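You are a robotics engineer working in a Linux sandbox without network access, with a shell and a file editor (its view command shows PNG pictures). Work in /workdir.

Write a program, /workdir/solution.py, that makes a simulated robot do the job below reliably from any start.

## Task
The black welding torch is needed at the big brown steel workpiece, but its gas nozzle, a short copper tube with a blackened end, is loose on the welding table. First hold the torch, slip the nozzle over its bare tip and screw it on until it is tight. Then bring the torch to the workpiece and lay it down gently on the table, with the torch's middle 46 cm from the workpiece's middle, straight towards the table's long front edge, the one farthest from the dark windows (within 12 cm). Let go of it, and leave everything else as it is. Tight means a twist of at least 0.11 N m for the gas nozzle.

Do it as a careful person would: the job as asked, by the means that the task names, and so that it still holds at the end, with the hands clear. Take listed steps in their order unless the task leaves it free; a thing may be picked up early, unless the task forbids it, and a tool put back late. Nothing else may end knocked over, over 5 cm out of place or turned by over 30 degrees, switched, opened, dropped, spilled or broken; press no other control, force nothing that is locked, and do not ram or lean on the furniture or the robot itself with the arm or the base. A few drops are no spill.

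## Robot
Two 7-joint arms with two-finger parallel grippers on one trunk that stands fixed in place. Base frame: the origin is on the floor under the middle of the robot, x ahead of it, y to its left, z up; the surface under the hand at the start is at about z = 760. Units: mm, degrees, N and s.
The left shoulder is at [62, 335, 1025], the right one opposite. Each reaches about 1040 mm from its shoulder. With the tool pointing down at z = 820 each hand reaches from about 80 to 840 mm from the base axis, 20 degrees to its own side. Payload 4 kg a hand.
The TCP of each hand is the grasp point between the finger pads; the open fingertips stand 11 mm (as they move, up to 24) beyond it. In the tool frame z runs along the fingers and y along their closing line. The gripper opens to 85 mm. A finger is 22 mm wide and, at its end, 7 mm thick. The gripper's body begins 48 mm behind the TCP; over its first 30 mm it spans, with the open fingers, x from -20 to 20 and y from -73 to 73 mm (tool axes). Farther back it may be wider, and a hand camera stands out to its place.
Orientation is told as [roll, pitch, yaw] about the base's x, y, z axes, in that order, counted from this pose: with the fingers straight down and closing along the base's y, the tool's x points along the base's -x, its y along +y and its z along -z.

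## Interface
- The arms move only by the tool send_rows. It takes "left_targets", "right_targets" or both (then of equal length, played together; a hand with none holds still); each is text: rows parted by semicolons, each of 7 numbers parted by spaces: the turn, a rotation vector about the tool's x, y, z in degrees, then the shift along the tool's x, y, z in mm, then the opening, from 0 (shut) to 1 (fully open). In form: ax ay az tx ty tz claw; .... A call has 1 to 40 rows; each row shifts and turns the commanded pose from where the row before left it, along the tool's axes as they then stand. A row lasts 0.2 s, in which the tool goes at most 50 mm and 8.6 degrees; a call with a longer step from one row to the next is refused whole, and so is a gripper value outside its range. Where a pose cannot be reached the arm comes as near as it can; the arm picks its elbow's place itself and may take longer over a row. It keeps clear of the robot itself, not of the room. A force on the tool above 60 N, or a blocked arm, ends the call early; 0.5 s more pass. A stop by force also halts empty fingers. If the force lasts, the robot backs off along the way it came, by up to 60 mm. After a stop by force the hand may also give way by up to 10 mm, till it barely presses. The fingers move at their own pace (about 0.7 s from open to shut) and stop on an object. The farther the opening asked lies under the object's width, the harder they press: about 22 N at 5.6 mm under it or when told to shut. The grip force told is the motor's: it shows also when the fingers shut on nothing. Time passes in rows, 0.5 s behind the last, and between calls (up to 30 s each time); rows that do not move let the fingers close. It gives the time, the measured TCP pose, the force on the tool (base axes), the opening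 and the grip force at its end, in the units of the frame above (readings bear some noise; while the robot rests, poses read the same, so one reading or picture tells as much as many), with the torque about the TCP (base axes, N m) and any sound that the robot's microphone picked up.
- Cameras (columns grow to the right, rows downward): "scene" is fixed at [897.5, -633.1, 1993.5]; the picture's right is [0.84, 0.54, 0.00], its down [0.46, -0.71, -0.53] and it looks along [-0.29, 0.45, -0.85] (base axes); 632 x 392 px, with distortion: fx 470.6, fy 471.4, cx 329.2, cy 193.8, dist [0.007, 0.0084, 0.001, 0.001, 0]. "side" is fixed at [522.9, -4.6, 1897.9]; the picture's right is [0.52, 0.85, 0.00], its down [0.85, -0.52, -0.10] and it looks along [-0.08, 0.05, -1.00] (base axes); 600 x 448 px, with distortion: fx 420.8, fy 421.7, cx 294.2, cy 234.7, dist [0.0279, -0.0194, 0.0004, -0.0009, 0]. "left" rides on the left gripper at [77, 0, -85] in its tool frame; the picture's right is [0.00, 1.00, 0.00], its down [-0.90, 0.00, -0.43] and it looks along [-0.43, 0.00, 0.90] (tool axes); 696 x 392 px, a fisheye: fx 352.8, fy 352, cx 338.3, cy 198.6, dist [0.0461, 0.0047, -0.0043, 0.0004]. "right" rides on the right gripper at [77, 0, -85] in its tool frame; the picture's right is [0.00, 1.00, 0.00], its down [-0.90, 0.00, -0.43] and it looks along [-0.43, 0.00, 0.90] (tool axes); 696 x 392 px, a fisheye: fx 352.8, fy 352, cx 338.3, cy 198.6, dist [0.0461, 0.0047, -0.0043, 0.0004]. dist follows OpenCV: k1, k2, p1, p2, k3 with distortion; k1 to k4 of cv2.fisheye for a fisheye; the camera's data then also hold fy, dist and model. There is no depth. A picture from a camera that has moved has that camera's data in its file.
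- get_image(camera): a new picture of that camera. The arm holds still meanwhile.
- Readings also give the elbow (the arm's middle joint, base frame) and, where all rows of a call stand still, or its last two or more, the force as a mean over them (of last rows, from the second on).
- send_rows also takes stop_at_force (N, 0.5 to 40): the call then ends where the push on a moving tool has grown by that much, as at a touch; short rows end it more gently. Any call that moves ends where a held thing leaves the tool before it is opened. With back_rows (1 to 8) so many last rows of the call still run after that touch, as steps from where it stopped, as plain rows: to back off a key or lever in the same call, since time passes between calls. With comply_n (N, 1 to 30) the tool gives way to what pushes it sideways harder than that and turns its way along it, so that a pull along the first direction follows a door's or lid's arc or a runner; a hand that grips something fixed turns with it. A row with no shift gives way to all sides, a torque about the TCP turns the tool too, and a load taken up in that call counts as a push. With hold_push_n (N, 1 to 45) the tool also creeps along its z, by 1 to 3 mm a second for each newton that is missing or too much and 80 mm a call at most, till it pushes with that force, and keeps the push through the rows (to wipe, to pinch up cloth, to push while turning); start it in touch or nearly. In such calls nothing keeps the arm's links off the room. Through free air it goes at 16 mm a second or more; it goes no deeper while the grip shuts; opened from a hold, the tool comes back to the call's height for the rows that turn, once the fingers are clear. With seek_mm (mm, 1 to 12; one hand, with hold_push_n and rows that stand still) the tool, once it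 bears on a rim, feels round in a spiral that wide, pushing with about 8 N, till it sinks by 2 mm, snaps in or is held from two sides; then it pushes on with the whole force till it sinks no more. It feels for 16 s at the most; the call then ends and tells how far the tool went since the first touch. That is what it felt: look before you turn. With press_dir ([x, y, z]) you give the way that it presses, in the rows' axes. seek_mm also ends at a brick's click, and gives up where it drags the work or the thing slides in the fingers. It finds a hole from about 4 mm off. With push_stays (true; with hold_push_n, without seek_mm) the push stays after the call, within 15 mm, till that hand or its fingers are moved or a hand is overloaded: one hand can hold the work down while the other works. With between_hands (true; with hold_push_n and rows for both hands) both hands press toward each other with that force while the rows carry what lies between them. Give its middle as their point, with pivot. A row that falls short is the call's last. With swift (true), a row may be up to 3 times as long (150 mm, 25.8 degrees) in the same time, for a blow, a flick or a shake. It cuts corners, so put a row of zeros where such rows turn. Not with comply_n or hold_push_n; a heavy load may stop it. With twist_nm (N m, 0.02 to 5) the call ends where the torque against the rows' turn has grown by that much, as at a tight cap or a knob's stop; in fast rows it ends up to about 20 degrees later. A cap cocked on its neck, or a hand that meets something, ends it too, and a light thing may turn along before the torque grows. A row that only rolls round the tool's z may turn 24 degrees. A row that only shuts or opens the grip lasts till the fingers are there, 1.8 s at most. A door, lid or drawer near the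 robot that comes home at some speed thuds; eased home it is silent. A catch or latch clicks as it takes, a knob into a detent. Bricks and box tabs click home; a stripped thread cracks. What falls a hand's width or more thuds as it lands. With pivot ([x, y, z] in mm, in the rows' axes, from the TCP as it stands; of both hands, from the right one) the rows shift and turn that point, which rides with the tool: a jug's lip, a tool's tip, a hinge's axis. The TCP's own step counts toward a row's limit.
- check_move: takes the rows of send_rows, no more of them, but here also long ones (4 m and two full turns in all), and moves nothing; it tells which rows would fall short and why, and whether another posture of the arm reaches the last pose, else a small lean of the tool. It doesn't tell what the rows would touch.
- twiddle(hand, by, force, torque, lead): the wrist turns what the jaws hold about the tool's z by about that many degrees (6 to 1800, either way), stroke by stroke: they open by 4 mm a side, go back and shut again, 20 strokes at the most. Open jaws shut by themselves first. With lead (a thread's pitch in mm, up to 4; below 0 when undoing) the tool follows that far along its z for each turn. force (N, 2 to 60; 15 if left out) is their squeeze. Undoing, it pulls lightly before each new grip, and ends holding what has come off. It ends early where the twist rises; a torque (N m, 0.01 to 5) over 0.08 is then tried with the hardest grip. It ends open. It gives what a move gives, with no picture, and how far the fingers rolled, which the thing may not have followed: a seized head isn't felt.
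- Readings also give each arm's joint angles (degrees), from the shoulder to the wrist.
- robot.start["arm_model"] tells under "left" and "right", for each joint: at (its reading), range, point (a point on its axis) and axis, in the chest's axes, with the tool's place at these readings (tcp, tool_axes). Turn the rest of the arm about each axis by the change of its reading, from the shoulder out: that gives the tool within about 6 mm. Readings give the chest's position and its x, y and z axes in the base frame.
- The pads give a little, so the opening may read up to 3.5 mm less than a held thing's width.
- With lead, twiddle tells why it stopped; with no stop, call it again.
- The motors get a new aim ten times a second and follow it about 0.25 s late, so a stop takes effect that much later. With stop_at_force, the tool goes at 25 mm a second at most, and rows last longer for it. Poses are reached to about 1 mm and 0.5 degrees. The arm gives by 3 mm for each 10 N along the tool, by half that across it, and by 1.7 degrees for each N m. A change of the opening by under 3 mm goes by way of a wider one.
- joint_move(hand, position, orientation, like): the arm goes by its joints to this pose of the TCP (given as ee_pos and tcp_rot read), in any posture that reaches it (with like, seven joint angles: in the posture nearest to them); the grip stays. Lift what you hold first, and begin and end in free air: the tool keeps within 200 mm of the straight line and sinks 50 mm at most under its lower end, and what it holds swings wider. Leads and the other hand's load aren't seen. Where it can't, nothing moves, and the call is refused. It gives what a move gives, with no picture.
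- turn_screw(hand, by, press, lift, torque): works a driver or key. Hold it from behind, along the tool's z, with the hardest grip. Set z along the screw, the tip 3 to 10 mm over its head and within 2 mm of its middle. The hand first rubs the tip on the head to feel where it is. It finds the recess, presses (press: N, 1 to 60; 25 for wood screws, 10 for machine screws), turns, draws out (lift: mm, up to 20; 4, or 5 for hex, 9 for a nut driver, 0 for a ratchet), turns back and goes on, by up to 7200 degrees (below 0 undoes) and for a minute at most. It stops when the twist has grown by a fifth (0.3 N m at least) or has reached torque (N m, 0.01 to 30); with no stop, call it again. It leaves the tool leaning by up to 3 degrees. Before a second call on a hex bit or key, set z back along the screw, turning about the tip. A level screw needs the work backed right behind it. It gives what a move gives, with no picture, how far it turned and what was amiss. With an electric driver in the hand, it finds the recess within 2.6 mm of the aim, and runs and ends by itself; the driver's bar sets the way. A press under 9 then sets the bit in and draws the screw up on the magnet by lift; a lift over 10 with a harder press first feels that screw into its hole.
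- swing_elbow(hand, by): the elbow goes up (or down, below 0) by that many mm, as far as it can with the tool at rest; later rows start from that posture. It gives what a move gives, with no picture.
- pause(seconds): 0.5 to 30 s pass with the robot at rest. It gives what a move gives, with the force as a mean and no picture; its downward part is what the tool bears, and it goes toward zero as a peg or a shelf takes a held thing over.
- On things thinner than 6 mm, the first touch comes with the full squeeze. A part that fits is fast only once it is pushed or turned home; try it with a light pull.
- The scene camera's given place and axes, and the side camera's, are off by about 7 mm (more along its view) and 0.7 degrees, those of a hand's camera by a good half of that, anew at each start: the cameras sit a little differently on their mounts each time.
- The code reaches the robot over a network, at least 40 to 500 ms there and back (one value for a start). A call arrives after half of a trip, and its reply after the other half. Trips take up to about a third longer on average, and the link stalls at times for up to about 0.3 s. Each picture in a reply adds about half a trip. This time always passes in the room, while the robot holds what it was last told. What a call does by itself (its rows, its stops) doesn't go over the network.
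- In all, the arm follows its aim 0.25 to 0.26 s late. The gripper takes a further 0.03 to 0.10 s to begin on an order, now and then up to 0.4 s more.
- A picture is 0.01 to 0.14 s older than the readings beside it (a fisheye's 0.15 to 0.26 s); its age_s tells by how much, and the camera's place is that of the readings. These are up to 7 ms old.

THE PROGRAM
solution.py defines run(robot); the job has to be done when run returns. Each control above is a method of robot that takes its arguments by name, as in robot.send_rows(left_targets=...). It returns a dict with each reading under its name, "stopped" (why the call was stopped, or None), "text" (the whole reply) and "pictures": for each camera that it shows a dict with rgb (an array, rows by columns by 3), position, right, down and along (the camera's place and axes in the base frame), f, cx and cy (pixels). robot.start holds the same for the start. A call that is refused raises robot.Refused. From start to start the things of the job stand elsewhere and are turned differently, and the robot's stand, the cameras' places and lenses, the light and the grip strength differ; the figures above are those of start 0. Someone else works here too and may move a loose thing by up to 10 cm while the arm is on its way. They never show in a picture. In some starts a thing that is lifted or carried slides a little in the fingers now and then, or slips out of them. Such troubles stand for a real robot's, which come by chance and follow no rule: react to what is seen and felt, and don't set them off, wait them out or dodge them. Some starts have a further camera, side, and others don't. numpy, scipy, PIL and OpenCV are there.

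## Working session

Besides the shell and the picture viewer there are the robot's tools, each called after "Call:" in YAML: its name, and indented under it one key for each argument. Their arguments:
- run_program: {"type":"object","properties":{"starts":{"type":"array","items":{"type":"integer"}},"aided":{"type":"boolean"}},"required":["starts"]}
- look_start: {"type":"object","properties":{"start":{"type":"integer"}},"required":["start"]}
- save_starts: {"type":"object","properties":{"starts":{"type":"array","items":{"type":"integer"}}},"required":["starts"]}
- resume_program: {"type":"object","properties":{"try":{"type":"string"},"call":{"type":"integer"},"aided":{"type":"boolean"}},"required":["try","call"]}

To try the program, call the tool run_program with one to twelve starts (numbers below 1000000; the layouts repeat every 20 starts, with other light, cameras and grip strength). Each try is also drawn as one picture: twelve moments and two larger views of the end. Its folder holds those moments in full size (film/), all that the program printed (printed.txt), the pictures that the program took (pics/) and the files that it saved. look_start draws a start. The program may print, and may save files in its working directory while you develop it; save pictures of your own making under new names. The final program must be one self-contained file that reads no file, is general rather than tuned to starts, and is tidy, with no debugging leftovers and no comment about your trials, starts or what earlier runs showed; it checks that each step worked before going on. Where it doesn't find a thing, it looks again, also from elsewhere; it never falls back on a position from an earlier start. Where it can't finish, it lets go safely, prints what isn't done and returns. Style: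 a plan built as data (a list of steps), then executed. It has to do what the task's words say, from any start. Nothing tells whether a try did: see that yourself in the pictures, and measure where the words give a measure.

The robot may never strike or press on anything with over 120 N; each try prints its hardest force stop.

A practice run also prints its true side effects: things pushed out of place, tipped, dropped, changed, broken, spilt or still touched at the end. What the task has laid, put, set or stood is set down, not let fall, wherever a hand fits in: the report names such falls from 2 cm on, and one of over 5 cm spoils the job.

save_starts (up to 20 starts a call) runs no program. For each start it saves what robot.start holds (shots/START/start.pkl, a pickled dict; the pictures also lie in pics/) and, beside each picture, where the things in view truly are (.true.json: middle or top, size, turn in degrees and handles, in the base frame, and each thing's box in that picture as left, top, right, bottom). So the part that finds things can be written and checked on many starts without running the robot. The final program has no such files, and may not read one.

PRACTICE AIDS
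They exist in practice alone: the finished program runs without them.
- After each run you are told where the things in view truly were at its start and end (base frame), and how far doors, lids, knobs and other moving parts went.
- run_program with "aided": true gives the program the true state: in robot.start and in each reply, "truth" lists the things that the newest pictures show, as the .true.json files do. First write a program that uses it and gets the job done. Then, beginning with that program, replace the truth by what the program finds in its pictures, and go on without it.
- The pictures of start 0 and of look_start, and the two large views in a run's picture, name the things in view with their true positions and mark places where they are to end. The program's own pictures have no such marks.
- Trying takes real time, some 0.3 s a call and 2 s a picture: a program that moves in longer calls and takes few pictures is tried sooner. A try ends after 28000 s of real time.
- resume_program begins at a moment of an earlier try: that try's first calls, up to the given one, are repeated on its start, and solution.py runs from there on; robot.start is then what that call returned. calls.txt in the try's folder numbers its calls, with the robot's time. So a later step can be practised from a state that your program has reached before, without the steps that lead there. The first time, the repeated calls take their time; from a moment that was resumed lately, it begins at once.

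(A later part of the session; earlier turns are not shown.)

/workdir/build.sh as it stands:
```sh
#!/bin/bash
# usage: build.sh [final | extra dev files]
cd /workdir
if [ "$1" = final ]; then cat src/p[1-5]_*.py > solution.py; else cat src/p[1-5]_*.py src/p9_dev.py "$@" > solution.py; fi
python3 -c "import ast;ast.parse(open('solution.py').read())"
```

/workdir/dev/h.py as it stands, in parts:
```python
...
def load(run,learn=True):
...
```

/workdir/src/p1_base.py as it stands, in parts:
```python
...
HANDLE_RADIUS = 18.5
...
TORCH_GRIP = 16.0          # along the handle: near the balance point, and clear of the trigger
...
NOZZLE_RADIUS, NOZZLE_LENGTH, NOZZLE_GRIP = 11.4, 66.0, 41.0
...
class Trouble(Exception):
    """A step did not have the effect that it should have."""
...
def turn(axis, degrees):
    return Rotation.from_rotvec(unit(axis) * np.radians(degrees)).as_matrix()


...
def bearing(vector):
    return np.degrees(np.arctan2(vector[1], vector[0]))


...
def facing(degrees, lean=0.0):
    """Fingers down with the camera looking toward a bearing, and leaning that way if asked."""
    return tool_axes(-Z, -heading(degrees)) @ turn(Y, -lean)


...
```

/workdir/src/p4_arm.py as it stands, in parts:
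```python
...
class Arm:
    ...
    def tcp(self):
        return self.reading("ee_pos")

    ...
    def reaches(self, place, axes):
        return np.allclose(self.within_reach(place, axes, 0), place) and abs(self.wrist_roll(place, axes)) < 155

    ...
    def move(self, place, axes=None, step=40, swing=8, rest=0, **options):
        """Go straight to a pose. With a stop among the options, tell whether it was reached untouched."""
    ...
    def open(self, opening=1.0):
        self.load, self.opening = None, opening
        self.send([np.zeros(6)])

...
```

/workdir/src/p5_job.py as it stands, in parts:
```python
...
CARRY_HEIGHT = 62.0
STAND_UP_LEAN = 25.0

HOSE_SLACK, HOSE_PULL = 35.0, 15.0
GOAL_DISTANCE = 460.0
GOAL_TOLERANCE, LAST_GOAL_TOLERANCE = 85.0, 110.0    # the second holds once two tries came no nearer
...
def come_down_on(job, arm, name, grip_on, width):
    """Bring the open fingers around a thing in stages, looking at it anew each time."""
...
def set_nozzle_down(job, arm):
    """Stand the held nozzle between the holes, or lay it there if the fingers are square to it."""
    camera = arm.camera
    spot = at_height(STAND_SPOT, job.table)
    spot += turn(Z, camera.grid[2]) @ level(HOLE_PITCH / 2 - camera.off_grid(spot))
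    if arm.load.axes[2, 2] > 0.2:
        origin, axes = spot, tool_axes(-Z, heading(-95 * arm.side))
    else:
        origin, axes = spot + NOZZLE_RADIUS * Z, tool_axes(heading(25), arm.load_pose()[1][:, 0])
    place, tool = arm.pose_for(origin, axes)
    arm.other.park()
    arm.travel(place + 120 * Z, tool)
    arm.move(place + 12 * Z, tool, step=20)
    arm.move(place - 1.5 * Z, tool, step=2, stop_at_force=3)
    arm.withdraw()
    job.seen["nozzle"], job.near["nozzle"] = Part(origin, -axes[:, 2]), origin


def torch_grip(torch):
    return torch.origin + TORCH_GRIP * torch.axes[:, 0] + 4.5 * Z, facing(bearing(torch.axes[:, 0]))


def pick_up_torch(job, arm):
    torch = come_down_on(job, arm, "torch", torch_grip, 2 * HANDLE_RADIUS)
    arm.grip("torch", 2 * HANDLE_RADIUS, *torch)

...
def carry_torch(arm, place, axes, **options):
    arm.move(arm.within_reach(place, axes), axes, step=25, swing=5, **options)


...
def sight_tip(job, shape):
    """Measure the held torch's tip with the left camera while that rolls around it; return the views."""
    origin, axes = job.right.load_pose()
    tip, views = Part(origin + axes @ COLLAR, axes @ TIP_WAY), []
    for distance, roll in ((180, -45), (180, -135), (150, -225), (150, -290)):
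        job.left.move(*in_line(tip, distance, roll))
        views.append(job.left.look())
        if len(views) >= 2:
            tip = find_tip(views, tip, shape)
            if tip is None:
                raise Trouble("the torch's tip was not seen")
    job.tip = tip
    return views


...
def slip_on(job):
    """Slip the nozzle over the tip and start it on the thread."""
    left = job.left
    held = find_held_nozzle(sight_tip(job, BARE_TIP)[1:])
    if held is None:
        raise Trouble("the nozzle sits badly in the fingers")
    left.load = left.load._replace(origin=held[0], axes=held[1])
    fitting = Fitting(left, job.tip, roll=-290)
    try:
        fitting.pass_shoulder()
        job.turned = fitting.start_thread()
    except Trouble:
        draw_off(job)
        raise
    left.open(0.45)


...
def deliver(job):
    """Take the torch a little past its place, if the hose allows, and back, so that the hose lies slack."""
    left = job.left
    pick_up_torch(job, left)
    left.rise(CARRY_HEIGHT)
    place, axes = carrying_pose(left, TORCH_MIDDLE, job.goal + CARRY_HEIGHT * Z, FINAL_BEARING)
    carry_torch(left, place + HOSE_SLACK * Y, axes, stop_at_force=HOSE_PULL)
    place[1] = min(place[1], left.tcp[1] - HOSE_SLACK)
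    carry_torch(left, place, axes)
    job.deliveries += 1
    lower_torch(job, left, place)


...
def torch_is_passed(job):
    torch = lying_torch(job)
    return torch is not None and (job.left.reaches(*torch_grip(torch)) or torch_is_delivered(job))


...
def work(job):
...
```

```bash
cd /workdir && python3 - <<'E'
s=open('src/p5_job.py').read()
def rep(a,b):
    global s
    assert s.count(a)==1,(a,s.count(a)); s=s.replace(a,b)
rep("""HOSE_SLACK, HOSE_PULL = 35.0, 15.0
""","""MOST_SLIDE = 12.0                               # of the nozzle along the fingers

HOSE_SLACK, LAST_STRETCH = 35.0, 100.0
HOSE_DRAG, HOSE_PULL = 25.0, 15.0               # the most force on the way, and on its last stretch
""")
rep("""STAND_UP_LEAN = 25.0

""","""STAND_UP_LEAN, REACHING_LEAN = 25.0, 8.0
""")
rep("""    arm.move(place + 12 * Z, tool, step=20)
    arm.move(place - 1.5 * Z, tool, step=2, stop_at_force=3)
""","""    arm.move(place + 50 * Z, tool, step=20)
    arm.move(place - 5 * Z, tool, step=2, stop_at_force=3)
""")
rep('''def torch_grip(torch):
    return torch.origin + TORCH_GRIP * torch.axes[:, 0] + 4.5 * Z, facing(bearing(torch.axes[:, 0]))


def pick_up_torch(job, arm):
    torch = come_down_on(job, arm, "torch", torch_grip, 2 * HANDLE_RADIUS)
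''','''def torch_grip(arm, torch):
    """The tool's pose to take the lying torch by its handle, leaning outward if that is far away."""
    place, axes = torch.origin + TORCH_GRIP * torch.axes[:, 0] + 4.5 * Z, facing(bearing(torch.axes[:, 0]))
    if arm.reaches(place, axes):
        return place, axes
    axes = turn(np.cross(place - arm.shoulder, Z), REACHING_LEAN) @ axes
    return place - 3.5 * axes[:, 2], axes


def pick_up_torch(job, arm):
    torch = come_down_on(job, arm, "torch", lambda torch: torch_grip(arm, torch), 2 * HANDLE_RADIUS)
''')
rep("(180, -45), (180, -135), (150, -225), (150, -290)","(180, -45), (180, -135), (165, -225), (165, -290)")
rep("""        raise Trouble("the nozzle sits badly in the fingers")
    left.load = left.load._replace(origin=held[0], axes=held[1])
""","""        raise Trouble("the nozzle sits badly in the fingers")
    left.load = left.load._replace(origin=held[0], axes=held[1])
    if left.load.origin[2] > NOZZLE_GRIP + MOST_SLIDE:
        raise Trouble("the nozzle has slid out along the fingers")
""")
rep("""    carry_torch(left, place + HOSE_SLACK * Y, axes, stop_at_force=HOSE_PULL)
""","""    if left.tcp[1] < place[1] - LAST_STRETCH:
        carry_torch(left, place - LAST_STRETCH * Y, axes, stop_at_force=HOSE_DRAG)
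    carry_torch(left, place + HOSE_SLACK * Y, axes, stop_at_force=HOSE_PULL)
""")
rep("job.left.reaches(*torch_grip(torch))","job.left.reaches(*torch_grip(job.left, torch))")
open('src/p5_job.py','w').write(s)
E
grep -n "Step\|call\|Trouble" runs/037_start13/printed.txt | sed -n 1,60p | cut -c1-140; ls runs/037_start13/*.pkl
```

```text
1:Step: find the workpiece
2:   # call 0 clock 0.0
11:Step: take the nozzle
12:   # call 9 clock 16.2
18:Trouble: the nozzle slipped out of the left hand
19:Step: find the nozzle
20:   # call 22 clock 42.6
23:Step: stand the nozzle up
24:   # call 25 clock 47.9
30:Step: take the nozzle
31:   # call 40 clock 78.9
36:Step: hold the torch
37:   # call 50 clock 100.6
42:Step: slip the nozzle over the tip
43:   # call 60 clock 124.3
55:Step: screw the nozzle tight
56:   # call 98 clock 185.8
58:Step: pass the torch to the left hand
59:   # call 102 clock 227.6
62:Step: lay the torch down at the workpiece
63:   # call 109 clock 244.5
71:Step: pass the torch to the left hand
72:   # call 126 clock 284.2
75:Trouble: the torch is out of the right hand's reach
76:Step: pass the torch to the left hand
77:   # call 132 clock 297.4
80:Trouble: the torch is out of the right hand's reach
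81:Step: pass the torch to the left hand
82:   # call 137 clock 302.0
85:Trouble: the torch is out of the right hand's reach
86:Step: pass the torch to the left hand
87:   # call 142 clock 306.9
90:Trouble: the torch is not where it was seen
91:Step: find the torch
92:   # call 147 clock 310.8
97:Step: pass the torch to the left hand
98:   # call 154 clock 327.3
101:Trouble: the torch is out of the right hand's reach
102:Step: pass the torch to the left hand
103:   # call 160 clock 341.2
106:Trouble: the torch is out of the right hand's reach
107:Step: pass the torch to the left hand
108:   # call 165 clock 345.9
111:Trouble: the torch is out of the right hand's reach
112:Step: pass the torch to the left hand
113:   # call 170 clock 350.8
116:Trouble: the torch is out of the right hand's reach
117:Step: pass the torch to the left hand
118:   # call 175 clock 355.7
121:Trouble: the torch is not where it was seen
122:Step: find the torch
123:   # call 180 clock 359.8
128:Step: pass the torch to the left hand
129:   # call 187 clock 376.3
132:Trouble: the torch is out of the right hand's reach
133:Step: pass the torch to the left hand
134:   # call 193 clock 390.7
137:Trouble: the torch is out of the right hand's reach
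138:Step: pass the torch to the left hand
139:   # call 198 clock 395.8
runs/037_start13/shots.pkl
runs/037_start13/state_0.pkl
runs/037_start13/state_102.pkl
runs/037_start13/state_109.pkl
runs/037_start13/state_126.pkl
runs/037_start13/state_132.pkl
runs/037_start13/state_137.pkl
runs/037_start13/state_142.pkl
runs/037_start13/state_147.pkl
runs/037_start13/state_154.pkl
runs/037_start13/state_160.pkl
runs/037_start13/state_165.pkl
runs/037_start13/state_170.pkl
runs/037_start13/state_175.pkl
runs/037_start13/state_180.pkl
runs/037_start13/state_187.pkl
runs/037_start13/state_193.pkl
runs/037_start13/state_198.pkl
runs/037_start13/state_203.pkl
runs/037_start13/state_208.pkl
runs/037_start13/state_22.pkl
runs/037_start13/state_25.pkl
runs/037_start13/state_40.pkl
runs/037_start13/state_50.pkl
runs/037_start13/state_60.pkl
runs/037_start13/state_9.pkl
runs/037_start13/state_98.pkl
```

```bash
cd /workdir && echo "RESUME=('037_start13',126)" > /tmp/r.py && ./build.sh /tmp/r.py
```

```text
(no output)
```

Call:
resume_program:
  try: "037_start13"
  call: 126
  aided: true

```text
start 13: the program ran to its end; ended at 313 s after 25 calls; force stops 0; side effects: none; picture: runs/038_start13/film.png
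truly, at the start (base frame, mm): welding torch middle [521.0, -327.0, 771.0], turned -90.0 degrees; welding table top [736.0, -72.0, 760.0], turned -90.0 degrees; gas nozzle middle [550.0, -30.0, 793.0], turned -90.0 degrees; torch trigger middle [556.0, -313.0, 774.0], slid to -0.0 (shut 0.0, open 4.0); tee joint test piece middle [370.0, 470.0, 785.0], turned -90.0 degrees
truly, at the end (base frame, mm): welding torch middle [789.0, 346.0, 771.0], turned 150.0 degrees; welding table top [736.0, -72.0, 760.0], turned -90.0 degrees; torch trigger middle [784.0, 309.0, 774.0], slid to -0.0 (shut 0.0, open 4.0)
truly, parts that move: torch trigger slides from 0 (shut) to 4 (open) mm: -0 at the start, -0 to -0 on the way, -0 at the end
Step: lay the torch down at the workpiece
   # call 126 clock 284.2
   # pic 129 257.8 left G [[615.0, -10.0, 779.0]] mid [584.0, 87.0, 771.0] noz None None
   # find_torch None
Trouble: the torch is not where it was seen
Step: find the torch
   # call 131 clock 260.5
   # pic 134 266.5 left G [[615.0, -10.0, 779.0]] mid [584.0, 87.0, 771.0] noz None None
   # find_torch (([614.84, -10.57, 778.7 ]), (129.8), 'bend', (-1.0))
Step: lay the torch down at the workpiece
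   # call 134 clock 266.5
   # pic 137 275.7 left G [[615.0, -10.0, 779.0]] mid [584.0, 87.0, 771.0] noz None None
   # find_torch (([617.07, -12.36, 778.7 ]), (129.8), 'bend', (-1.0))
   # pic 140 280.2 left G [[615.0, -10.0, 779.0]] mid [584.0, 87.0, 771.0] noz None None
   # find_torch (([616.81, -12.75, 778.7 ]), (129.7), 'bend', (-1.0))
   # pic 151 312.7 left G [[777.0, 244.0, 779.0]] mid [789.0, 346.0, 771.0] noz None None
   # find_torch (([777.87, 242.85, 778.7 ]), (105.0), 'bend', (-1.0))
   # result True goal [820.4  339.89 759.65] clock 312.7 calls 151
   # calib left [ 1.16 -0.1   1.59  0.09 -0.02  0.11] [545.37 105.56  -0.02 760.2 ]
   # calib right [-4.35  0.95  1.11 -0.05 -0.01 -0.08] [545.44 105.69  -0.03 760.21]
```

```bash
cd /workdir && cat > /tmp/r.py <<'E'

RESUME=('038_start13',134)
def experiment(job):
    global ARM_LENGTH
    pick = globals()['pick_up_torch']
    def lean_pick(job, arm):
        global ARM_LENGTH
        ARM_LENGTH = 630; pick(job, arm); ARM_LENGTH = 730
    globals()['pick_up_torch'] = lean_pick
    return work(job)
E
./build.sh /tmp/r.py
```

```text
(no output)
```

Call:
resume_program:
  try: "038_start13"
  call: 134
  aided: true

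```text
start 13: the program ran to its end; ended at 313 s after 17 calls; force stops 0; side effects: none; picture: runs/039_start13/film.png
truly, at the start (base frame, mm): welding torch middle [521.0, -327.0, 771.0], turned -90.0 degrees; welding table top [736.0, -72.0, 760.0], turned -90.0 degrees; gas nozzle middle [550.0, -30.0, 793.0], turned -90.0 degrees; torch trigger middle [556.0, -313.0, 774.0], slid to -0.0 (shut 0.0, open 4.0); tee joint test piece middle [370.0, 470.0, 785.0], turned -90.0 degrees
truly, at the end (base frame, mm): welding torch middle [817.0, 339.0, 771.0], turned 151.0 degrees; welding table top [736.0, -72.0, 760.0], turned -90.0 degrees; torch trigger middle [812.0, 301.0, 774.0], slid to -0.0 (shut 0.0, open 4.0)
truly, parts that move: torch trigger slides from 0 (shut) to 4 (open) mm: -0 at the start, -0 to -0 on the way, -0 at the end
Step: lay the torch down at the workpiece
   # call 134 clock 266.5
   # pic 137 274.8 left G [[615.0, -10.0, 779.0]] mid [584.0, 87.0, 771.0] noz None None
   # find_torch (([615.95, -11.27, 778.71]), (129.7), 'bend', (-1.0))
   # pic 140 279.2 left G [[615.0, -10.0, 779.0]] mid [584.0, 87.0, 771.0] noz None None
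   # find_torch (([616.55, -11.98, 778.71]), (129.6), 'bend', (-1.0))
   # pic 151 312.6 left G [[806.0, 237.0, 779.0]] mid [817.0, 339.0, 771.0] noz None None
   # find_torch (([806.46, 236.57, 778.72]), (105.7), 'bend', (-1.0))
   # result True goal [820.4  339.89 759.65] clock 312.6 calls 151
   # calib left [ 1.12 -0.09  1.59  0.09 -0.03  0.11] [545.43 105.6   -0.02 760.22]
   # calib right [-4.35  0.95  1.11 -0.05 -0.01 -0.08] [545.44 105.69  -0.03 760.21]
```

```bash
cd /workdir; cut -c1-150 runs/039_start13/log.txt; cut -c1-150 runs/038_start13/log.txt | tail -12
```

```text
135 273.8 joint_move left p[587.3, -1.3, 927.0] r[-2.5, 7.4, 129.4] F[-0.2, -0.5, -0.6] T[0.02, 0.0, 0.01] w84.9,85.1 J[16.6, 46.5, -33.0, 65.9, 26.5,
136 274.8 pause left p[587.2, -1.3, 926.7] r[-2.5, 7.4, 129.4] F[0.0, 0.05, 0.09] T[0.0, -0.01, 0.03] w84.9,85.1 J[16.6, 46.5, -33.0, 65.9, 26.5, 66.6
137 274.8 get_image left p[587.2, -1.3, 926.7] r[-2.5, 7.4, 129.4] F[-0.3, -0.1, 0.6] T[0.0, -0.01, 0.03] w84.9,85.1 J[16.6, 46.5, -33.0, 65.9, 26.5, 
138 278.2 send_rows left p[605.1, 0.9, 842.8] r[-2.6, 7.7, 129.9] F[0.5, -0.5, -0.2] T[-0.03, 0.01, -0.01] w84.9,85.1 J[16.9, 52.8, -29.9, 69.0, 28.9,
139 279.2 pause left p[605.0, 1.4, 842.7] r[-2.7, 7.7, 129.9] F[-0.24, 0.42, -0.21] T[0.03, -0.03, 0.01] w84.9,85.1 J[16.8, 52.8, -29.9, 69.2, 28.9, 5
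140 279.2 get_image left p[605.0, 1.4, 842.7] r[-2.7, 7.7, 129.9] F[0.7, 0.2, 0.3] T[0.03, -0.03, 0.01] w84.9,85.1 J[16.8, 52.8, -29.9, 69.2, 28.9, 56
141 284.6 send_rows left p[605.6, 0.7, 786.4] r[-2.6, 7.7, 129.4] F[0.0, 0.6, -0.1] T[0.05, -0.04, 0.0] w69.2,85.1 J[17.6, 57.0, -27.8, 71.4, 30.5, 50
142 286.3 send_rows left p[605.3, 0.6, 786.3] r[-2.6, 7.7, 129.4] F[-0.31, -1.41, 0.13] T[0.01, -0.02, -0.04] w37.3,85.1 J[17.5, 57.0, -27.8, 71.4, 30
143 287.3 send_rows left p[605.2, 1.0, 819.8] r[-2.5, 7.7, 129.3] F[1.0, -3.0, -9.6] T[-0.02, -0.06, 0.03] w37.3,85.1 J[16.7, 54.6, -30.0, 70.1, 30.3,
144 296.4 send_rows left p[726.3, 161.3, 837.2] r[-2.1, 7.9, 104.2] F[-0.9, -10.7, -10.4] T[-0.05, 0.0, -0.09] w37.3,85.1 J[-1.5, 63.8, -38.8, 48.8, 3
145 302.2 send_rows left p[742.7, 289.8, 836.2] r[-2.6, 7.5, 104.7] F[-0.3, -7.8, -10.5] T[-0.02, 0.0, -0.05] w37.3,85.1 J[-12.8, 64.3, -40.2, 48.4, 3
146 303.2 send_rows left p[743.5, 264.9, 837.0] r[-3.0, 7.2, 105.6] F[1.2, -3.2, -9.0] T[-0.05, 0.01, 0.18] w37.3,85.1 J[-10.2, 64.0, -39.4, 48.6, 31.
147 307.8 send_rows left p[799.8, 254.9, 788.8] r[-3.0, 7.4, 105.6] F[-0.9, -1.7, -4.4] T[-0.05, 0.09, 0.09] w37.3,85.1 J[-2.9, 76.8, -37.6, 24.1, 31.
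148 309.8 send_rows left p[799.9, 254.2, 790.2] r[-3.0, 7.3, 105.8] F[0.01, -0.47, -0.95] T[-0.02, 0.02, -0.02] w85.0,85.1 J[-2.7, 76.7, -37.5, 23.9, 
149 311.6 send_rows left p[776.1, 256.6, 909.0] r[-3.0, 7.3, 105.3] F[-0.4, 0.4, 0.4] T[-0.02, -0.03, -0.02] w85.0,85.1 J[-3.2, 66.7, -37.6, 24.7, 29.
150 312.6 pause left p[776.5, 256.4, 909.6] r[-3.0, 7.3, 105.3] F[-0.29, 0.12, -0.05] T[-0.02, -0.01, 0.03] w85.0,85.1 J[-3.2, 66.7, -37.6, 24.6, 29.0
151 312.6 get_image left p[776.5, 256.4, 909.6] r[-3.0, 7.3, 105.3] F[0.6, 0.4, -0.3] T[-0.02, -0.01, 0.03] w85.0,85.1 J[-3.2, 66.7, -37.6, 24.6, 29.0
140 280.2 get_image left p[607.0, 0.3, 839.1] r[-0.4, 0.1, 129.8] F[0.2, -0.2, 0.0] T[0.02, -0.02, 0.03] w84.9,85.1 J[38.5, 55.7, 18.0, 57.0, -15.5, 6
141 286.5 send_rows left p[607.3, 0.4, 783.2] r[0.0, 0.1, 129.4] F[-0.1, 0.1, 0.0] T[0.0, 0.02, -0.01] w69.2,85.1 J[37.9, 59.5, 16.5, 59.5, -16.0, 62.
142 288.2 send_rows left p[606.6, -0.2, 783.2] r[0.1, 0.2, 129.5] F[-0.37, -1.27, 0.24] T[-0.05, -0.04, 0.02] w37.1,85.1 J[37.9, 59.4, 16.5, 59.6, -16
143 289.1 send_rows left p[607.0, -0.9, 821.7] r[0.0, 0.0, 129.5] F[1.1, -3.4, -10.3] T[-0.02, -0.08, 0.05] w37.0,85.1 J[37.9, 56.8, 16.7, 57.6, -15.1
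144 297.9 send_rows left p[697.9, 173.6, 832.8] r[0.4, 0.4, 104.7] F[0.1, -9.2, -10.6] T[-0.09, -0.03, 0.01] w37.1,85.1 J[17.5, 58.7, 11.0, 50.2, -10.
145 303.3 send_rows left p[717.6, 290.0, 832.6] r[0.4, 0.3, 104.6] F[-0.7, -9.3, -10.0] T[-0.05, 0.03, -0.08] w37.1,85.1 J[6.7, 59.2, 9.7, 49.2, -9.2,
146 304.3 send_rows left p[715.8, 270.3, 833.6] r[-0.1, 0.3, 105.4] F[-1.0, -3.0, -9.7] T[-0.06, -0.07, 0.23] w36.8,85.1 J[8.6, 58.6, 9.9, 50.3, -9.1,
147 308.7 send_rows left p[772.4, 259.5, 784.6] r[-0.2, 0.0, 105.3] F[-1.4, -2.4, -6.4] T[0.07, -0.05, 0.07] w36.8,85.1 J[7.4, 73.7, 9.7, 25.2, -9.4, 
148 309.9 send_rows left p[773.6, 261.2, 785.1] r[-0.6, 0.0, 105.0] F[-0.15, -0.6, -1.24] T[0.0, -0.03, 0.0] w85.2,85.1 J[7.4, 73.4, 9.8, 25.7, -9.3, 
149 311.6 send_rows left p[749.5, 261.1, 910.0] r[-0.6, 0.0, 105.0] F[0.3, -0.1, -0.1] T[0.02, 0.01, 0.0] w85.2,85.1 J[7.6, 63.1, 9.3, 26.1, -8.0, 90.
150 312.7 pause left p[749.7, 261.2, 909.8] r[-0.5, 0.0, 105.0] F[0.07, 0.36, 0.26] T[0.01, 0.0, -0.01] w85.2,85.1 J[7.5, 63.2, 9.3, 25.9, -8.1, 90.7,
151 312.7 get_image left p[749.7, 261.2, 909.8] r[-0.5, 0.0, 105.0] F[-0.9, 0.5, 0.6] T[0.01, 0.0, -0.01] w85.2,85.1 J[7.5, 63.2, 9.3, 25.9, -8.1, 90.
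```

```bash
cd /workdir && ./build.sh
```

```text
(no output)
```

Call:
run_program:
  starts: [23,26,28,30,32,35]
  aided: true

```text
start 23: the program ran to its end; ended at 243 s after 99 calls; force stops 0; side effects: none; picture: runs/040_start23/film.png
truly, at the start (base frame, mm): welding torch middle [521.0, -327.0, 771.0], turned -90.0 degrees; welding table top [736.0, -72.0, 760.0], turned -90.0 degrees; torch trigger middle [556.0, -313.0, 774.0], slid to -0.0 (shut 0.0, open 4.0); gas nozzle middle [550.0, -30.0, 793.0], turned -90.0 degrees; tee joint test piece middle [370.0, 470.0, 785.0], turned -90.0 degrees
truly, at the end (base frame, mm): welding torch middle [772.0, 356.0, 774.0], turned 151.0 degrees; welding table top [736.0, -72.0, 760.0], turned -90.0 degrees; torch trigger middle [767.0, 318.0, 776.0], slid to -0.0 (shut 0.0, open 4.0); gas nozzle middle [741.0, 528.0, 772.0], turned -32.0 degrees; tee joint test piece middle [370.0, 470.0, 785.0], turned -90.0 degrees
truly, parts that move: torch trigger slides from 0 (shut) to 4 (open) mm: -0 at the start, -0 to -0 on the way, -0 at the end
 [-0.01 -0.98  0.2 ]
   # pic 35 72.1 left G [[620.0, -272.0, 956.0]] mid [580.0, -177.0, 961.0] noz [464.0, 92.0, 974.0] 85 noz in left [-1.37 -0.43  9.16] torch in right [14.42  0.25  4.55] ex [-1.   -0.02  0.01] ey [-0.01 -0.98  0.2 ]
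   # find_tip (([469.26, -76.15, 959.52]), ([-0.01,  1.  ,  0.09]))
   # pic 38 77.4 left G [[620.0, -272.0, 956.0]] mid [580.0, -177.0, 961.0] noz [469.0, 78.0, 974.0] 85 noz in left [-1.6   0.32  9.48] torch in right [14.42  0.25  4.55] ex [-1.   -0.02  0.01] ey [-0.01 -0.98  0.2 ]
   # find_tip (([469.51, -75.18, 959.31]), ([-0.01,  1.  ,  0.09]))
   # pic 41 82.4 left G [[620.0, -272.0, 956.0]] mid [580.0, -177.0, 961.0] noz [469.0, 79.0, 972.0] 85 noz in left [-0.73  0.34  9.4 ] torch in right [14.42  0.25  4.55] ex [-1.   -0.02  0.01] ey [-0.01 -0.98  0.2 ]
   # find_tip (([469.32, -75.53, 959.34]), ([-0.01,  1.  ,  0.08]))
   # find_held_nozzle (([-0.8 ,  0.  , 42.05]), ([0., 0., 1.]))
   # feel 32.0 25.0 [0. 0. 0.] -> None [-0.49 -0.27  0.64]
   # feel 9.2 -5.0 [0. 0. 0.] -> 0.1 [-1.68  3.11 -0.59]
   # feel 0.7 7.4 [0. 0. 0.] -> 4.6 [ 1.67 -1.59 -0.93]
Step: screw the nozzle tight
   # call 70 clock 133.6
   # 72 173.0 twiddle left ['fingers rolled: 325.0', 'strokes: 4', 'stopped: the twist at the wrist rose to the torque asked for'] [469.4, -31.5, 961.9] [0.3, 0.4, -0.5]
Step: pass the torch to the left hand
   # call 74 clock 176.1
   # pic 81 193.3 right G [[601.0, 3.0, 779.0]] mid [586.0, 105.0, 774.0] noz [512.0, 263.0, 772.0] 95
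   # find_torch (([601.25,   2.95, 778.7 ]), (121.0), 'bend', (-1.0))
Step: lay the torch down at the workpiece
   # call 81 clock 193.3
   # pic 85 204.9 left G [[601.0, 3.0, 779.0]] mid [586.0, 105.0, 774.0] noz [512.0, 263.0, 772.0] 95
   # find_torch (([601.87,   2.42, 778.69]), (121.0), 'bend', (-1.0))
   # pic 88 209.2 left G [[601.0, 3.0, 779.0]] mid [586.0, 105.0, 774.0] noz [512.0, 263.0, 772.0] 95
   # find_torch (([601.58,   2.42, 778.68]), (120.7), 'bend', (-1.0))
   # 93 232.9 send_rows left ["stopped in row 5 (left hand): touch [712.9, 304.3, 830.6] [-0.5, -6.9, -9.9]
   # pic 99 242.5 left G [[760.0, 254.0, 779.0]] mid [772.0, 356.0, 774.0] noz [741.0, 528.0, 772.0] 95
   # find_torch (([760.99, 253.41, 778.64]), (105.6), 'bend', (-1.0))
   # result True goal [769.17 408.73 760.21] clock 242.5 calls 99
   # calib left [-1.94 -2.24 -1.74  0.14  0.02  0.21] [545.19 105.65  -0.   760.14]
   # calib right [-4.88  4.74  2.82 -0.15  0.13 -0.15] [545.17 105.82  -0.01 760.2 ]

start 26: the program ran to its end; ended at 260 s after 97 calls; force stops 0; side effects: none; picture: runs/040_start26/film.png
truly, at the start (base frame, mm): welding torch middle [471.0, -277.0, 771.0], turned -90.0 degrees; welding table top [686.0, -22.0, 760.0], turned -90.0 degrees; gas nozzle middle [500.0, 20.0, 793.0], turned -90.0 degrees; torch trigger middle [506.0, -263.0, 774.0], slid to -0.0 (shut 0.0, open 4.0)
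truly, at the end (base frame, mm): welding torch middle [792.0, 393.0, 774.0], turned 151.0 degrees; welding table top [686.0, -22.0, 760.0], turned -90.0 degrees; torch trigger middle [787.0, 356.0, 776.0], slid to -0.0 (shut 0.0, open 4.0); gas nozzle middle [760.0, 566.0, 772.0], turned -31.0 degrees
truly, parts that move: torch trigger slides from 0 (shut) to 4 (open) mm: -0 at the start, -0 to -0 on the way, -0 at the end
0, 975.0] 84 noz in left [-0.09  0.14  7.33] torch in right [13.34 -0.03  4.26] ex [-1.   -0.02  0.01] ey [-0.01 -0.98  0.2 ]
   # pic 35 84.5 left G [[620.0, -272.0, 955.0]] mid [581.0, -178.0, 960.0] noz [468.0, 93.0, 975.0] 84 noz in left [-0.11  0.01  7.83] torch in right [13.34 -0.03  4.26] ex [-1.   -0.02  0.01] ey [-0.01 -0.98  0.2 ]
   # find_tip (([470.24, -77.63, 957.56]), ([-0.01,  1.  ,  0.08]))
   # pic 38 89.8 left G [[620.0, -273.0, 955.0]] mid [581.0, -178.0, 960.0] noz [469.0, 79.0, 970.0] 86 noz in left [-0.3  -0.    7.91] torch in right [13.97  0.57  4.05] ex [-1.   -0.03  0.01] ey [ 0.   -0.98  0.2 ]
   # find_tip (([470.56, -77.28, 957.18]), ([-0.01,  1.  ,  0.08]))
   # pic 41 95.3 left G [[620.0, -272.0, 955.0]] mid [581.0, -178.0, 960.0] noz [470.0, 80.0, 971.0] 85 noz in left [-0.29 -0.45  7.4 ] torch in right [13.27 -0.1   4.28] ex [-1.   -0.02  0.01] ey [ 0.   -0.98  0.2 ]
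   # find_tip (([470.54, -76.72, 957.47]), ([-0.01,  1.  ,  0.08]))
   # find_held_nozzle (([ 0.03,  0.  , 40.55]), ([0., 0., 1.]))
   # feel 32.0 25.0 [0. 0. 0.] -> None [ 0.14  0.52 -0.05]
   # feel 8.7 -5.0 [0. 0. 0.] -> 2.2 [-0.59  2.48 -1.09]
   # feel 2.8 9.5 [0. 0. 0.] -> 6.7 [ 2.54 -2.99 -1.26]
Step: screw the nozzle tight
   # call 68 clock 145.9
   # 70 186.5 twiddle left ['fingers rolled: 325.0', 'strokes: 4', 'stopped: the twist at the wrist rose to the torque asked for'] [472.7, -31.4, 958.7] [0.0, 1.2, -0.9]
Step: pass the torch to the left hand
   # call 72 clock 189.8
   # pic 79 207.9 right G [[592.0, 10.0, 779.0]] mid [582.0, 112.0, 774.0] noz [515.0, 274.0, 772.0] 95
   # find_torch (([593.35,   9.25, 778.76]), (118.4), 'bend', (-1.0))
Step: lay the torch down at the workpiece
   # call 79 clock 207.9
   # pic 83 219.4 left G [[592.0, 10.0, 779.0]] mid [582.0, 112.0, 774.0] noz [515.0, 274.0, 772.0] 95
   # find_torch (([593.4 ,   9.08, 778.79]), (118.3), 'bend', (-1.0))
   # pic 86 224.2 left G [[592.0, 10.0, 779.0]] mid [582.0, 112.0, 774.0] noz [515.0, 274.0, 772.0] 95
   # find_torch (([592.91,   8.97, 778.79]), (117.9), 'bend', (-1.0))
   # pic 97 259.5 left G [[781.0, 292.0, 779.0]] mid [792.0, 393.0, 774.0] noz [760.0, 566.0, 772.0] 95
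   # find_torch (([781.08, 291.61, 778.76]), (106.0), 'bend', (-1.0))
   # result True goal [820.9  393.17 759.89] clock 259.5 calls 97
   # calib left [-3.47  8.17  1.69 -0.27 -0.38 -0.04] [546.12 155.51   0.   760.26]
   # calib right [ 1.08 -1.44  1.34 -0.23 -0.15 -0.07] [546.34 155.69  -0.02 760.26]

start 28: the program ran to its end; ended at 867 s after 372 calls; force stops 0; side effects: none; picture: runs/040_start28/film.png
truly, at the start (base frame, mm): welding torch middle [471.0, -327.0, 771.0], turned -90.0 degrees; welding table top [686.0, -72.0, 760.0], turned -90.0 degrees; gas nozzle middle [500.0, -30.0, 793.0], turned -90.0 degrees; torch trigger middle [506.0, -313.0, 774.0], slid to -0.0 (shut 0.0, open 4.0)
truly, at the end (base frame, mm): welding torch middle [621.0, 380.0, 774.0], turned 153.0 degrees; welding table top [686.0, -72.0, 760.0], turned -90.0 degrees; torch trigger middle [617.0, 342.0, 776.0], slid to -0.0 (shut 0.0, open 4.0); gas nozzle middle [584.0, 551.0, 772.0], turned -28.0 degrees; tee joint test piece middle [320.0, 470.0, 785.0], turned -90.0 degrees
truly, parts that move: torch trigger slides from 0 (shut) to 4 (open) mm: -0 at the start, -0 to -0 on the way, -0 at the end
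noz in left [0.71 0.1  9.  ] torch in right [13.17  0.26  4.84] ex [-1.   -0.03  0.  ] ey [ 0.   -0.98  0.19]
   # pic 310 703.0 left G [[620.0, -271.0, 956.0]] mid [580.0, -177.0, 961.0] noz [465.0, 92.0, 974.0] 85 noz in left [ 1.2  -0.47  9.57] torch in right [13.3   0.4   4.79] ex [-1.   -0.03  0.  ] ey [ 0.   -0.98  0.19]
   # find_tip (([469.28, -77.41, 957.37]), ([-0.02,  1.  ,  0.08]))
   # pic 313 707.8 left G [[620.0, -271.0, 956.0]] mid [580.0, -177.0, 961.0] noz [466.0, 77.0, 970.0] 86 noz in left [1.29 0.32 9.71] torch in right [13.23  0.46  4.77] ex [-1.   -0.03  0.  ] ey [ 0.   -0.98  0.19]
   # find_tip (([469.49, -76.43, 957.26]), ([-0.01,  1.  ,  0.08]))
   # pic 316 712.2 left G [[620.0, -271.0, 956.0]] mid [580.0, -177.0, 961.0] noz [467.0, 78.0, 971.0] 85 noz in left [ 1.12 -0.32  9.66] torch in right [13.23  0.46  4.77] ex [-1.   -0.03  0.  ] ey [ 0.   -0.98  0.19]
   # find_tip (([469.3 , -76.7 , 957.27]), ([-0.01,  1.  ,  0.08]))
   # find_held_nozzle (([ 0.87,  0.  , 43.25]), ([0.01, 0.  , 1.  ]))
   # feel 32.0 25.0 [0. 0. 0.] -> None [ 0.09 -0.25 -0.1 ]
   # feel 8.2 -5.0 [0. 0. 0.] -> 1.7 [-0.89  1.91 -0.76]
   # feel 2.3 9.0 [0. 0. 0.] -> 6.2 [ 1.32 -4.12 -1.18]
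Step: screw the nozzle tight
   # call 343 clock 759.2
   # 345 799.0 twiddle left ['fingers rolled: 338.0', 'strokes: 4', 'stopped: the twist at the wrist rose to the torque asked for'] [469.3, -30.7, 959.2] [0.7, -0.3, -0.1]
Step: pass the torch to the left hand
   # call 347 clock 801.9
   # pic 354 818.2 right G [[598.0, 4.0, 779.0]] mid [584.0, 105.0, 774.0] noz [511.0, 265.0, 772.0] 95
   # find_torch (([598.68,   4.22, 778.87]), (120.7), 'bend', (-1.0))
Step: lay the torch down at the workpiece
   # call 354 clock 818.2
   # pic 358 829.8 left G [[598.0, 4.0, 779.0]] mid [584.0, 105.0, 774.0] noz [511.0, 265.0, 772.0] 95
   # find_torch (([599.82,   3.27, 778.87]), (120.7), 'bend', (-1.0))
   # pic 361 835.2 left G [[598.0, 4.0, 779.0]] mid [584.0, 105.0, 774.0] noz [511.0, 265.0, 772.0] 95
   # find_torch (([598.79,   3.21, 778.87]), (120.5), 'bend', (-1.0))
   # pic 372 866.5 left G [[613.0, 278.0, 779.0]] mid [621.0, 380.0, 774.0] noz [584.0, 551.0, 772.0] 95
   # find_torch (([614.91, 278.03, 778.85]), (107.8), 'bend', (-1.0))
   # result True goal [618.1  382.66 759.58] clock 866.5 calls 372
   # calib left [-1.39 -4.71  8.45  0.09  0.08  0.26] [596.94 105.65  -0.02 760.35]
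   # calib right [ 2.2   2.37 -3.39 -0.05  0.14 -0.01] [597.01 105.7   -0.04 760.37]

start 30: the program ran to its end; ended at 262 s after 105 calls; force stops 0; side effects: none; picture: runs/040_start30/film.png
truly, at the start (base frame, mm): welding torch middle [471.0, -227.0, 771.0], turned -90.0 degrees; welding table top [686.0, 28.0, 760.0], turned -90.0 degrees; gas nozzle middle [500.0, 70.0, 793.0], turned -90.0 degrees; torch trigger middle [506.0, -213.0, 774.0], slid to -0.0 (shut 0.0, open 4.0)
truly, at the end (base frame, mm): welding torch middle [615.0, 405.0, 774.0], turned 157.0 degrees; welding table top [686.0, 28.0, 760.0], turned -90.0 degrees; torch trigger middle [614.0, 368.0, 776.0], slid to -0.0 (shut 0.0, open 4.0); gas nozzle middle [566.0, 573.0, 772.0], turned -25.0 degrees; tee joint test piece middle [320.0, 570.0, 785.0], turned -90.0 degrees
truly, parts that move: torch trigger slides from 0 (shut) to 4 (open) mm: -0 at the start, -0 to -0 on the way, -0 at the end
ft G [[621.0, -273.0, 956.0]] mid [581.0, -178.0, 959.0] noz [469.0, 91.0, 974.0] 85 noz in left [1.16 0.08 9.32] torch in right [13.28 -0.16  5.74] ex [-1.   -0.02  0.02] ey [ 0.   -0.98  0.2 ]
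   # find_tip (([470.88, -77.07, 955.14]), ([-0.  ,  1.  ,  0.06]))
   # pic 38 88.0 left G [[621.0, -273.0, 956.0]] mid [581.0, -178.0, 959.0] noz [470.0, 78.0, 964.0] 86 noz in left [1.64 0.3  9.61] torch in right [13.29 -0.19  5.64] ex [-1.   -0.02  0.02] ey [ 0.   -0.98  0.2 ]
   # find_tip (([471.18, -76.47, 954.67]), ([-0.  ,  1.  ,  0.07]))
   # pic 41 93.0 left G [[621.0, -273.0, 956.0]] mid [581.0, -178.0, 959.0] noz [471.0, 79.0, 966.0] 86 noz in left [ 1.32 -0.43  9.56] torch in right [13.28 -0.16  5.74] ex [-1.   -0.02  0.02] ey [ 0.   -0.98  0.2 ]
   # find_tip (([471.09, -77.05, 954.64]), ([-0.  ,  1.  ,  0.06]))
   # find_held_nozzle (([ 1.89,  0.  , 42.25]), ([0., 0., 1.]))
   # feel 32.0 25.0 [0. 0. 0.] -> 30.7 [-0.18  0.96 -0.21]
   # feel 32.0 25.0 [1.2 0.  0. ] -> 30.7 [-0.06  0.93  0.17]
   # feel 32.0 25.0 [ 0.6   0.07 -1.04] -> None [-0.03  0.09 -0.11]
   # feel 9.0 -5.0 [ 0.6   0.07 -1.04] -> 2.5 [-1.41  2.77 -0.84]
   # feel 3.1 9.8 [ 0.6   0.07 -1.04] -> 7.0 [ 2.02 -3.25 -0.32]
Step: screw the nozzle tight
   # call 76 clock 152.7
   # 78 191.7 twiddle left ['fingers rolled: 324.0', 'strokes: 4', 'stopped: the twist at the wrist rose to the torque asked for'] [473.9, -32.5, 955.4] [-0.3, -0.1, 0.2]
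Step: pass the torch to the left hand
   # call 80 clock 194.7
   # pic 87 212.8 right G [[591.0, 12.0, 779.0]] mid [582.0, 114.0, 774.0] noz [517.0, 277.0, 772.0] 95
   # find_torch (([591.99,  11.82, 778.86]), (117.7), 'bend', (-1.0))
Step: lay the torch down at the workpiece
   # call 87 clock 212.8
   # pic 91 224.5 left G [[591.0, 12.0, 779.0]] mid [582.0, 114.0, 774.0] noz [517.0, 277.0, 772.0] 95
   # find_torch (([592.5 ,  11.58, 778.82]), (117.6), 'bend', (-1.0))
   # pic 94 229.4 left G [[591.0, 12.0, 779.0]] mid [582.0, 114.0, 774.0] noz [517.0, 277.0, 772.0] 95
   # find_torch (([592.3 ,  11.51, 778.8 ]), (117.1), 'bend', (-1.0))
   # pic 105 262.1 left G [[615.0, 303.0, 779.0]] mid [615.0, 405.0, 774.0] noz [566.0, 573.0, 772.0] 95
   # find_torch (([615.97, 303.09, 778.77]), (112.3), 'bend', (-1.0))
   # result True goal [617.85 422.85 760.24] clock 262.1 calls 105
   # calib left [-0.79 -3.14  3.7  -0.27  0.04  0.02] [495.05 103.73  -0.03 760.27]
   # calib right [-2.05 -1.6   6.56 -0.15  0.12  0.06] [495.11 103.87  -0.03 760.36]

start 32: the program ran to its end; ended at 339 s after 135 calls; force stops 0; side effects: none; picture: runs/040_start32/film.png
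truly, at the start (base frame, mm): welding torch middle [521.0, -277.0, 771.0], turned -90.0 degrees; welding table top [736.0, -22.0, 760.0], turned -90.0 degrees; torch trigger middle [556.0, -263.0, 774.0], slid to -0.0 (shut 0.0, open 4.0); gas nozzle middle [550.0, 20.0, 793.0], turned -90.0 degrees
truly, at the end (base frame, mm): welding torch middle [789.0, 356.0, 774.0], turned 151.0 degrees; welding table top [736.0, -22.0, 760.0], turned -90.0 degrees; torch trigger middle [784.0, 319.0, 776.0], slid to -0.0 (shut 0.0, open 4.0); gas nozzle middle [757.0, 529.0, 772.0], turned -8.0 degrees
truly, parts that move: torch trigger slides from 0 (shut) to 4 (open) mm: -0 at the start, -0 to -0 on the way, -0 at the end
 [-1.67  0.29  8.74] torch in right [13.35  0.26  4.43] ex [-1.   -0.03  0.01] ey [-0.   -0.98  0.2 ]
   # pic 78 177.6 left G [[620.0, -272.0, 955.0]] mid [581.0, -177.0, 960.0] noz [468.0, 92.0, 979.0] 83 noz in left [-3.16  0.39  8.37] torch in right [13.43  0.19  4.46] ex [-1.   -0.03  0.01] ey [-0.   -0.98  0.2 ]
   # find_tip (([470.93, -76.97, 957.26]), ([-0.01,  1.  ,  0.08]))
   # pic 81 182.9 left G [[620.0, -272.0, 955.0]] mid [581.0, -177.0, 960.0] noz [472.0, 79.0, 972.0] 84 noz in left [-3.59 -0.32  7.82] torch in right [13.43  0.19  4.46] ex [-1.   -0.03  0.01] ey [-0.   -0.98  0.2 ]
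   # find_tip (([471.23, -75.91, 957.07]), ([-0.01,  1.  ,  0.08]))
   # pic 84 187.9 left G [[620.0, -272.0, 955.0]] mid [581.0, -177.0, 960.0] noz [473.0, 81.0, 969.0] 86 noz in left [-3.06  0.12  7.65] torch in right [13.43  0.19  4.46] ex [-1.   -0.03  0.01] ey [-0.   -0.98  0.2 ]
   # find_tip (([470.99, -76.41, 957.17]), ([-0.  ,  1.  ,  0.08]))
   # find_held_nozzle (([-2.13,  0.  , 40.48]), ([0.03, 0.  , 1.  ]))
   # feel 32.0 25.0 [0. 0. 0.] -> None [-0.22  0.57  0.03]
   # feel 8.3 -5.0 [0. 0. 0.] -> 4.4 [-1.12  1.62 -0.64]
   # feel 5.0 11.7 [0. 0. 0.] -> 5.0 [ 1.61 -1.71 -0.94]
Step: screw the nozzle tight
   # call 106 clock 229.7
   # 108 269.9 twiddle left ['fingers rolled: 339.0', 'strokes: 4', 'stopped: the twist at the wrist rose to the torque asked for'] [470.9, -32.4, 959.8] [0.1, 0.4, 0.3]
Step: pass the torch to the left hand
   # call 110 clock 272.9
   # pic 117 290.1 right G [[592.0, 10.0, 779.0]] mid [581.0, 112.0, 774.0] noz [514.0, 273.0, 772.0] 95
   # find_torch (([592.52,   8.6 , 778.94]), (118.6), 'bend', (-1.0))
Step: lay the torch down at the workpiece
   # call 117 clock 290.1
   # pic 121 301.5 left G [[592.0, 10.0, 779.0]] mid [581.0, 112.0, 774.0] noz [514.0, 273.0, 772.0] 95
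   # find_torch (([593.25,   8.46, 778.96]), (118.6), 'bend', (-1.0))
   # pic 124 305.4 left G [[592.0, 10.0, 779.0]] mid [581.0, 112.0, 774.0] noz [514.0, 273.0, 772.0] 95
   # find_torch (([592.75,   8.49, 778.95]), (118.4), 'bend', (-1.0))
   # pic 135 338.8 left G [[778.0, 255.0, 779.0]] mid [789.0, 356.0, 774.0] noz [757.0, 529.0, 772.0] 95
   # find_torch (([778.61, 253.84, 778.95]), (106.0), 'bend', (-1.0))
   # result True goal [819.87 352.62 761.11] clock 338.8 calls 135
   # calib left [ 1.15  4.75 -7.87 -0.22  0.43  0.01] [494.63 104.79  -0.01 760.45]
   # calib right [  8.45  -0.45 -10.66  -0.43  -0.29  -0.19] [494.58 104.79  -0.   760.44]

start 35: the program ran to its end; ended at 266 s after 112 calls; force stops 0; side effects: none; picture: runs/040_start35/film.png
truly, at the start (base frame, mm): welding torch middle [471.0, -277.0, 771.0], turned -90.0 degrees; welding table top [686.0, -22.0, 760.0], turned -90.0 degrees; torch trigger middle [506.0, -263.0, 774.0], slid to -0.0 (shut 0.0, open 4.0); gas nozzle middle [500.0, 20.0, 793.0], turned -90.0 degrees
truly, at the end (base frame, mm): welding torch middle [613.0, 191.0, 774.0], turned 160.0 degrees; welding table top [686.0, -22.0, 760.0], turned -90.0 degrees; torch trigger middle [615.0, 153.0, 776.0], slid to -0.0 (shut 0.0, open 4.0); gas nozzle middle [555.0, 356.0, 772.0], turned -22.0 degrees
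truly, parts that move: torch trigger slides from 0 (shut) to 4 (open) mm: -0 at the start, -0 to -0 on the way, -0 at the end
 [-1.   -0.01  0.01] ey [-0.01 -0.98  0.2 ]
   # find_tip (([470.05, -75.3 , 960.47]), ([-0.01,  1.  ,  0.09]))
   # pic 41 83.4 left G [[621.0, -271.0, 957.0]] mid [581.0, -177.0, 962.0] noz [468.0, 80.0, 974.0] 85 noz in left [0.6  0.65 9.26] torch in right [14.69 -0.59  5.29] ex [-1.   -0.01  0.01] ey [-0.01 -0.98  0.2 ]
   # find_tip (([469.86, -76.  , 960.48]), ([-0.01,  1.  ,  0.08]))
   # find_held_nozzle (([ 0.68,  0.  , 41.5 ]), ([0., 0., 1.]))
   # feel 32.0 25.0 [0. 0. 0.] -> None [-0.14  0.04  0.28]
   # feel 9.7 -5.0 [0. 0. 0.] -> 3.2 [-1.1   2.23 -1.52]
   # feel 3.8 10.5 [0. 0. 0.] -> 6.4 [ 1.58 -2.91 -1.49]
Step: screw the nozzle tight
   # call 67 clock 129.0
   # 69 170.2 twiddle left ['fingers rolled: 324.0', 'strokes: 4', 'stopped: the twist at the wrist rose to the torque asked for'] [470.4, -30.4, 963.3] [0.4, -0.2, -0.7]
Step: pass the torch to the left hand
   # call 71 clock 173.0
   # pic 78 190.8 right G [[592.0, 9.0, 779.0]] mid [580.0, 111.0, 774.0] noz [511.0, 272.0, 772.0] 95
   # find_torch (([592.88,   8.17, 779.04]), (119.3), 'bend', (-1.0))
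Step: lay the torch down at the workpiece
   # call 78 clock 190.8
   # pic 82 202.1 left G [[592.0, 9.0, 779.0]] mid [580.0, 111.0, 774.0] noz [511.0, 272.0, 772.0] 95
   # find_torch (([593.57,   7.9 , 779.04]), (119.1), 'bend', (-1.0))
   # pic 85 206.5 left G [[592.0, 9.0, 779.0]] mid [580.0, 111.0, 774.0] noz [511.0, 272.0, 772.0] 95
   # find_torch (([592.81,   7.87, 779.04]), (118.9), 'bend', (-1.0))
   # pic 96 232.9 left G [[624.0, 87.0, 779.0]] mid [618.0, 189.0, 774.0] noz [558.0, 353.0, 772.0] 95
   # find_torch (([625.17,  87.1 , 779.03]), (116.2), 'bend', (-1.0))
Step: lay the torch down at the workpiece
   # call 96 clock 232.9
   # pic 99 237.8 left G [[624.0, 87.0, 779.0]] mid [618.0, 189.0, 774.0] noz [558.0, 353.0, 772.0] 95
   # find_torch (([626.11,  86.26, 778.98]), (115.9), 'bend', (-1.0))
   # pic 102 242.6 left G [[624.0, 87.0, 779.0]] mid [618.0, 189.0, 774.0] noz [558.0, 353.0, 772.0] 95
   # find_torch (([625.44,  86.16, 778.98]), (115.5), 'bend', (-1.0))
   # pic 112 266.2 left G [[619.0, 88.0, 779.0]] mid [613.0, 191.0, 774.0] noz [555.0, 356.0, 772.0] 95
   # find_torch (([619.3 ,  88.51, 778.95]), (115.5), 'bend', (-1.0))
   # result True goal [617.96 277.63 761.12] clock 266.2 calls 112
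   # calib left [ 2.81  2.46 -4.96 -0.29 -0.25  0.24] [596.92 104.43  -0.04 760.45]
   # calib right [-0.86 -0.37 -1.57 -0.31 -0.27 -0.03] [597.01 104.62  -0.05 760.54]
```

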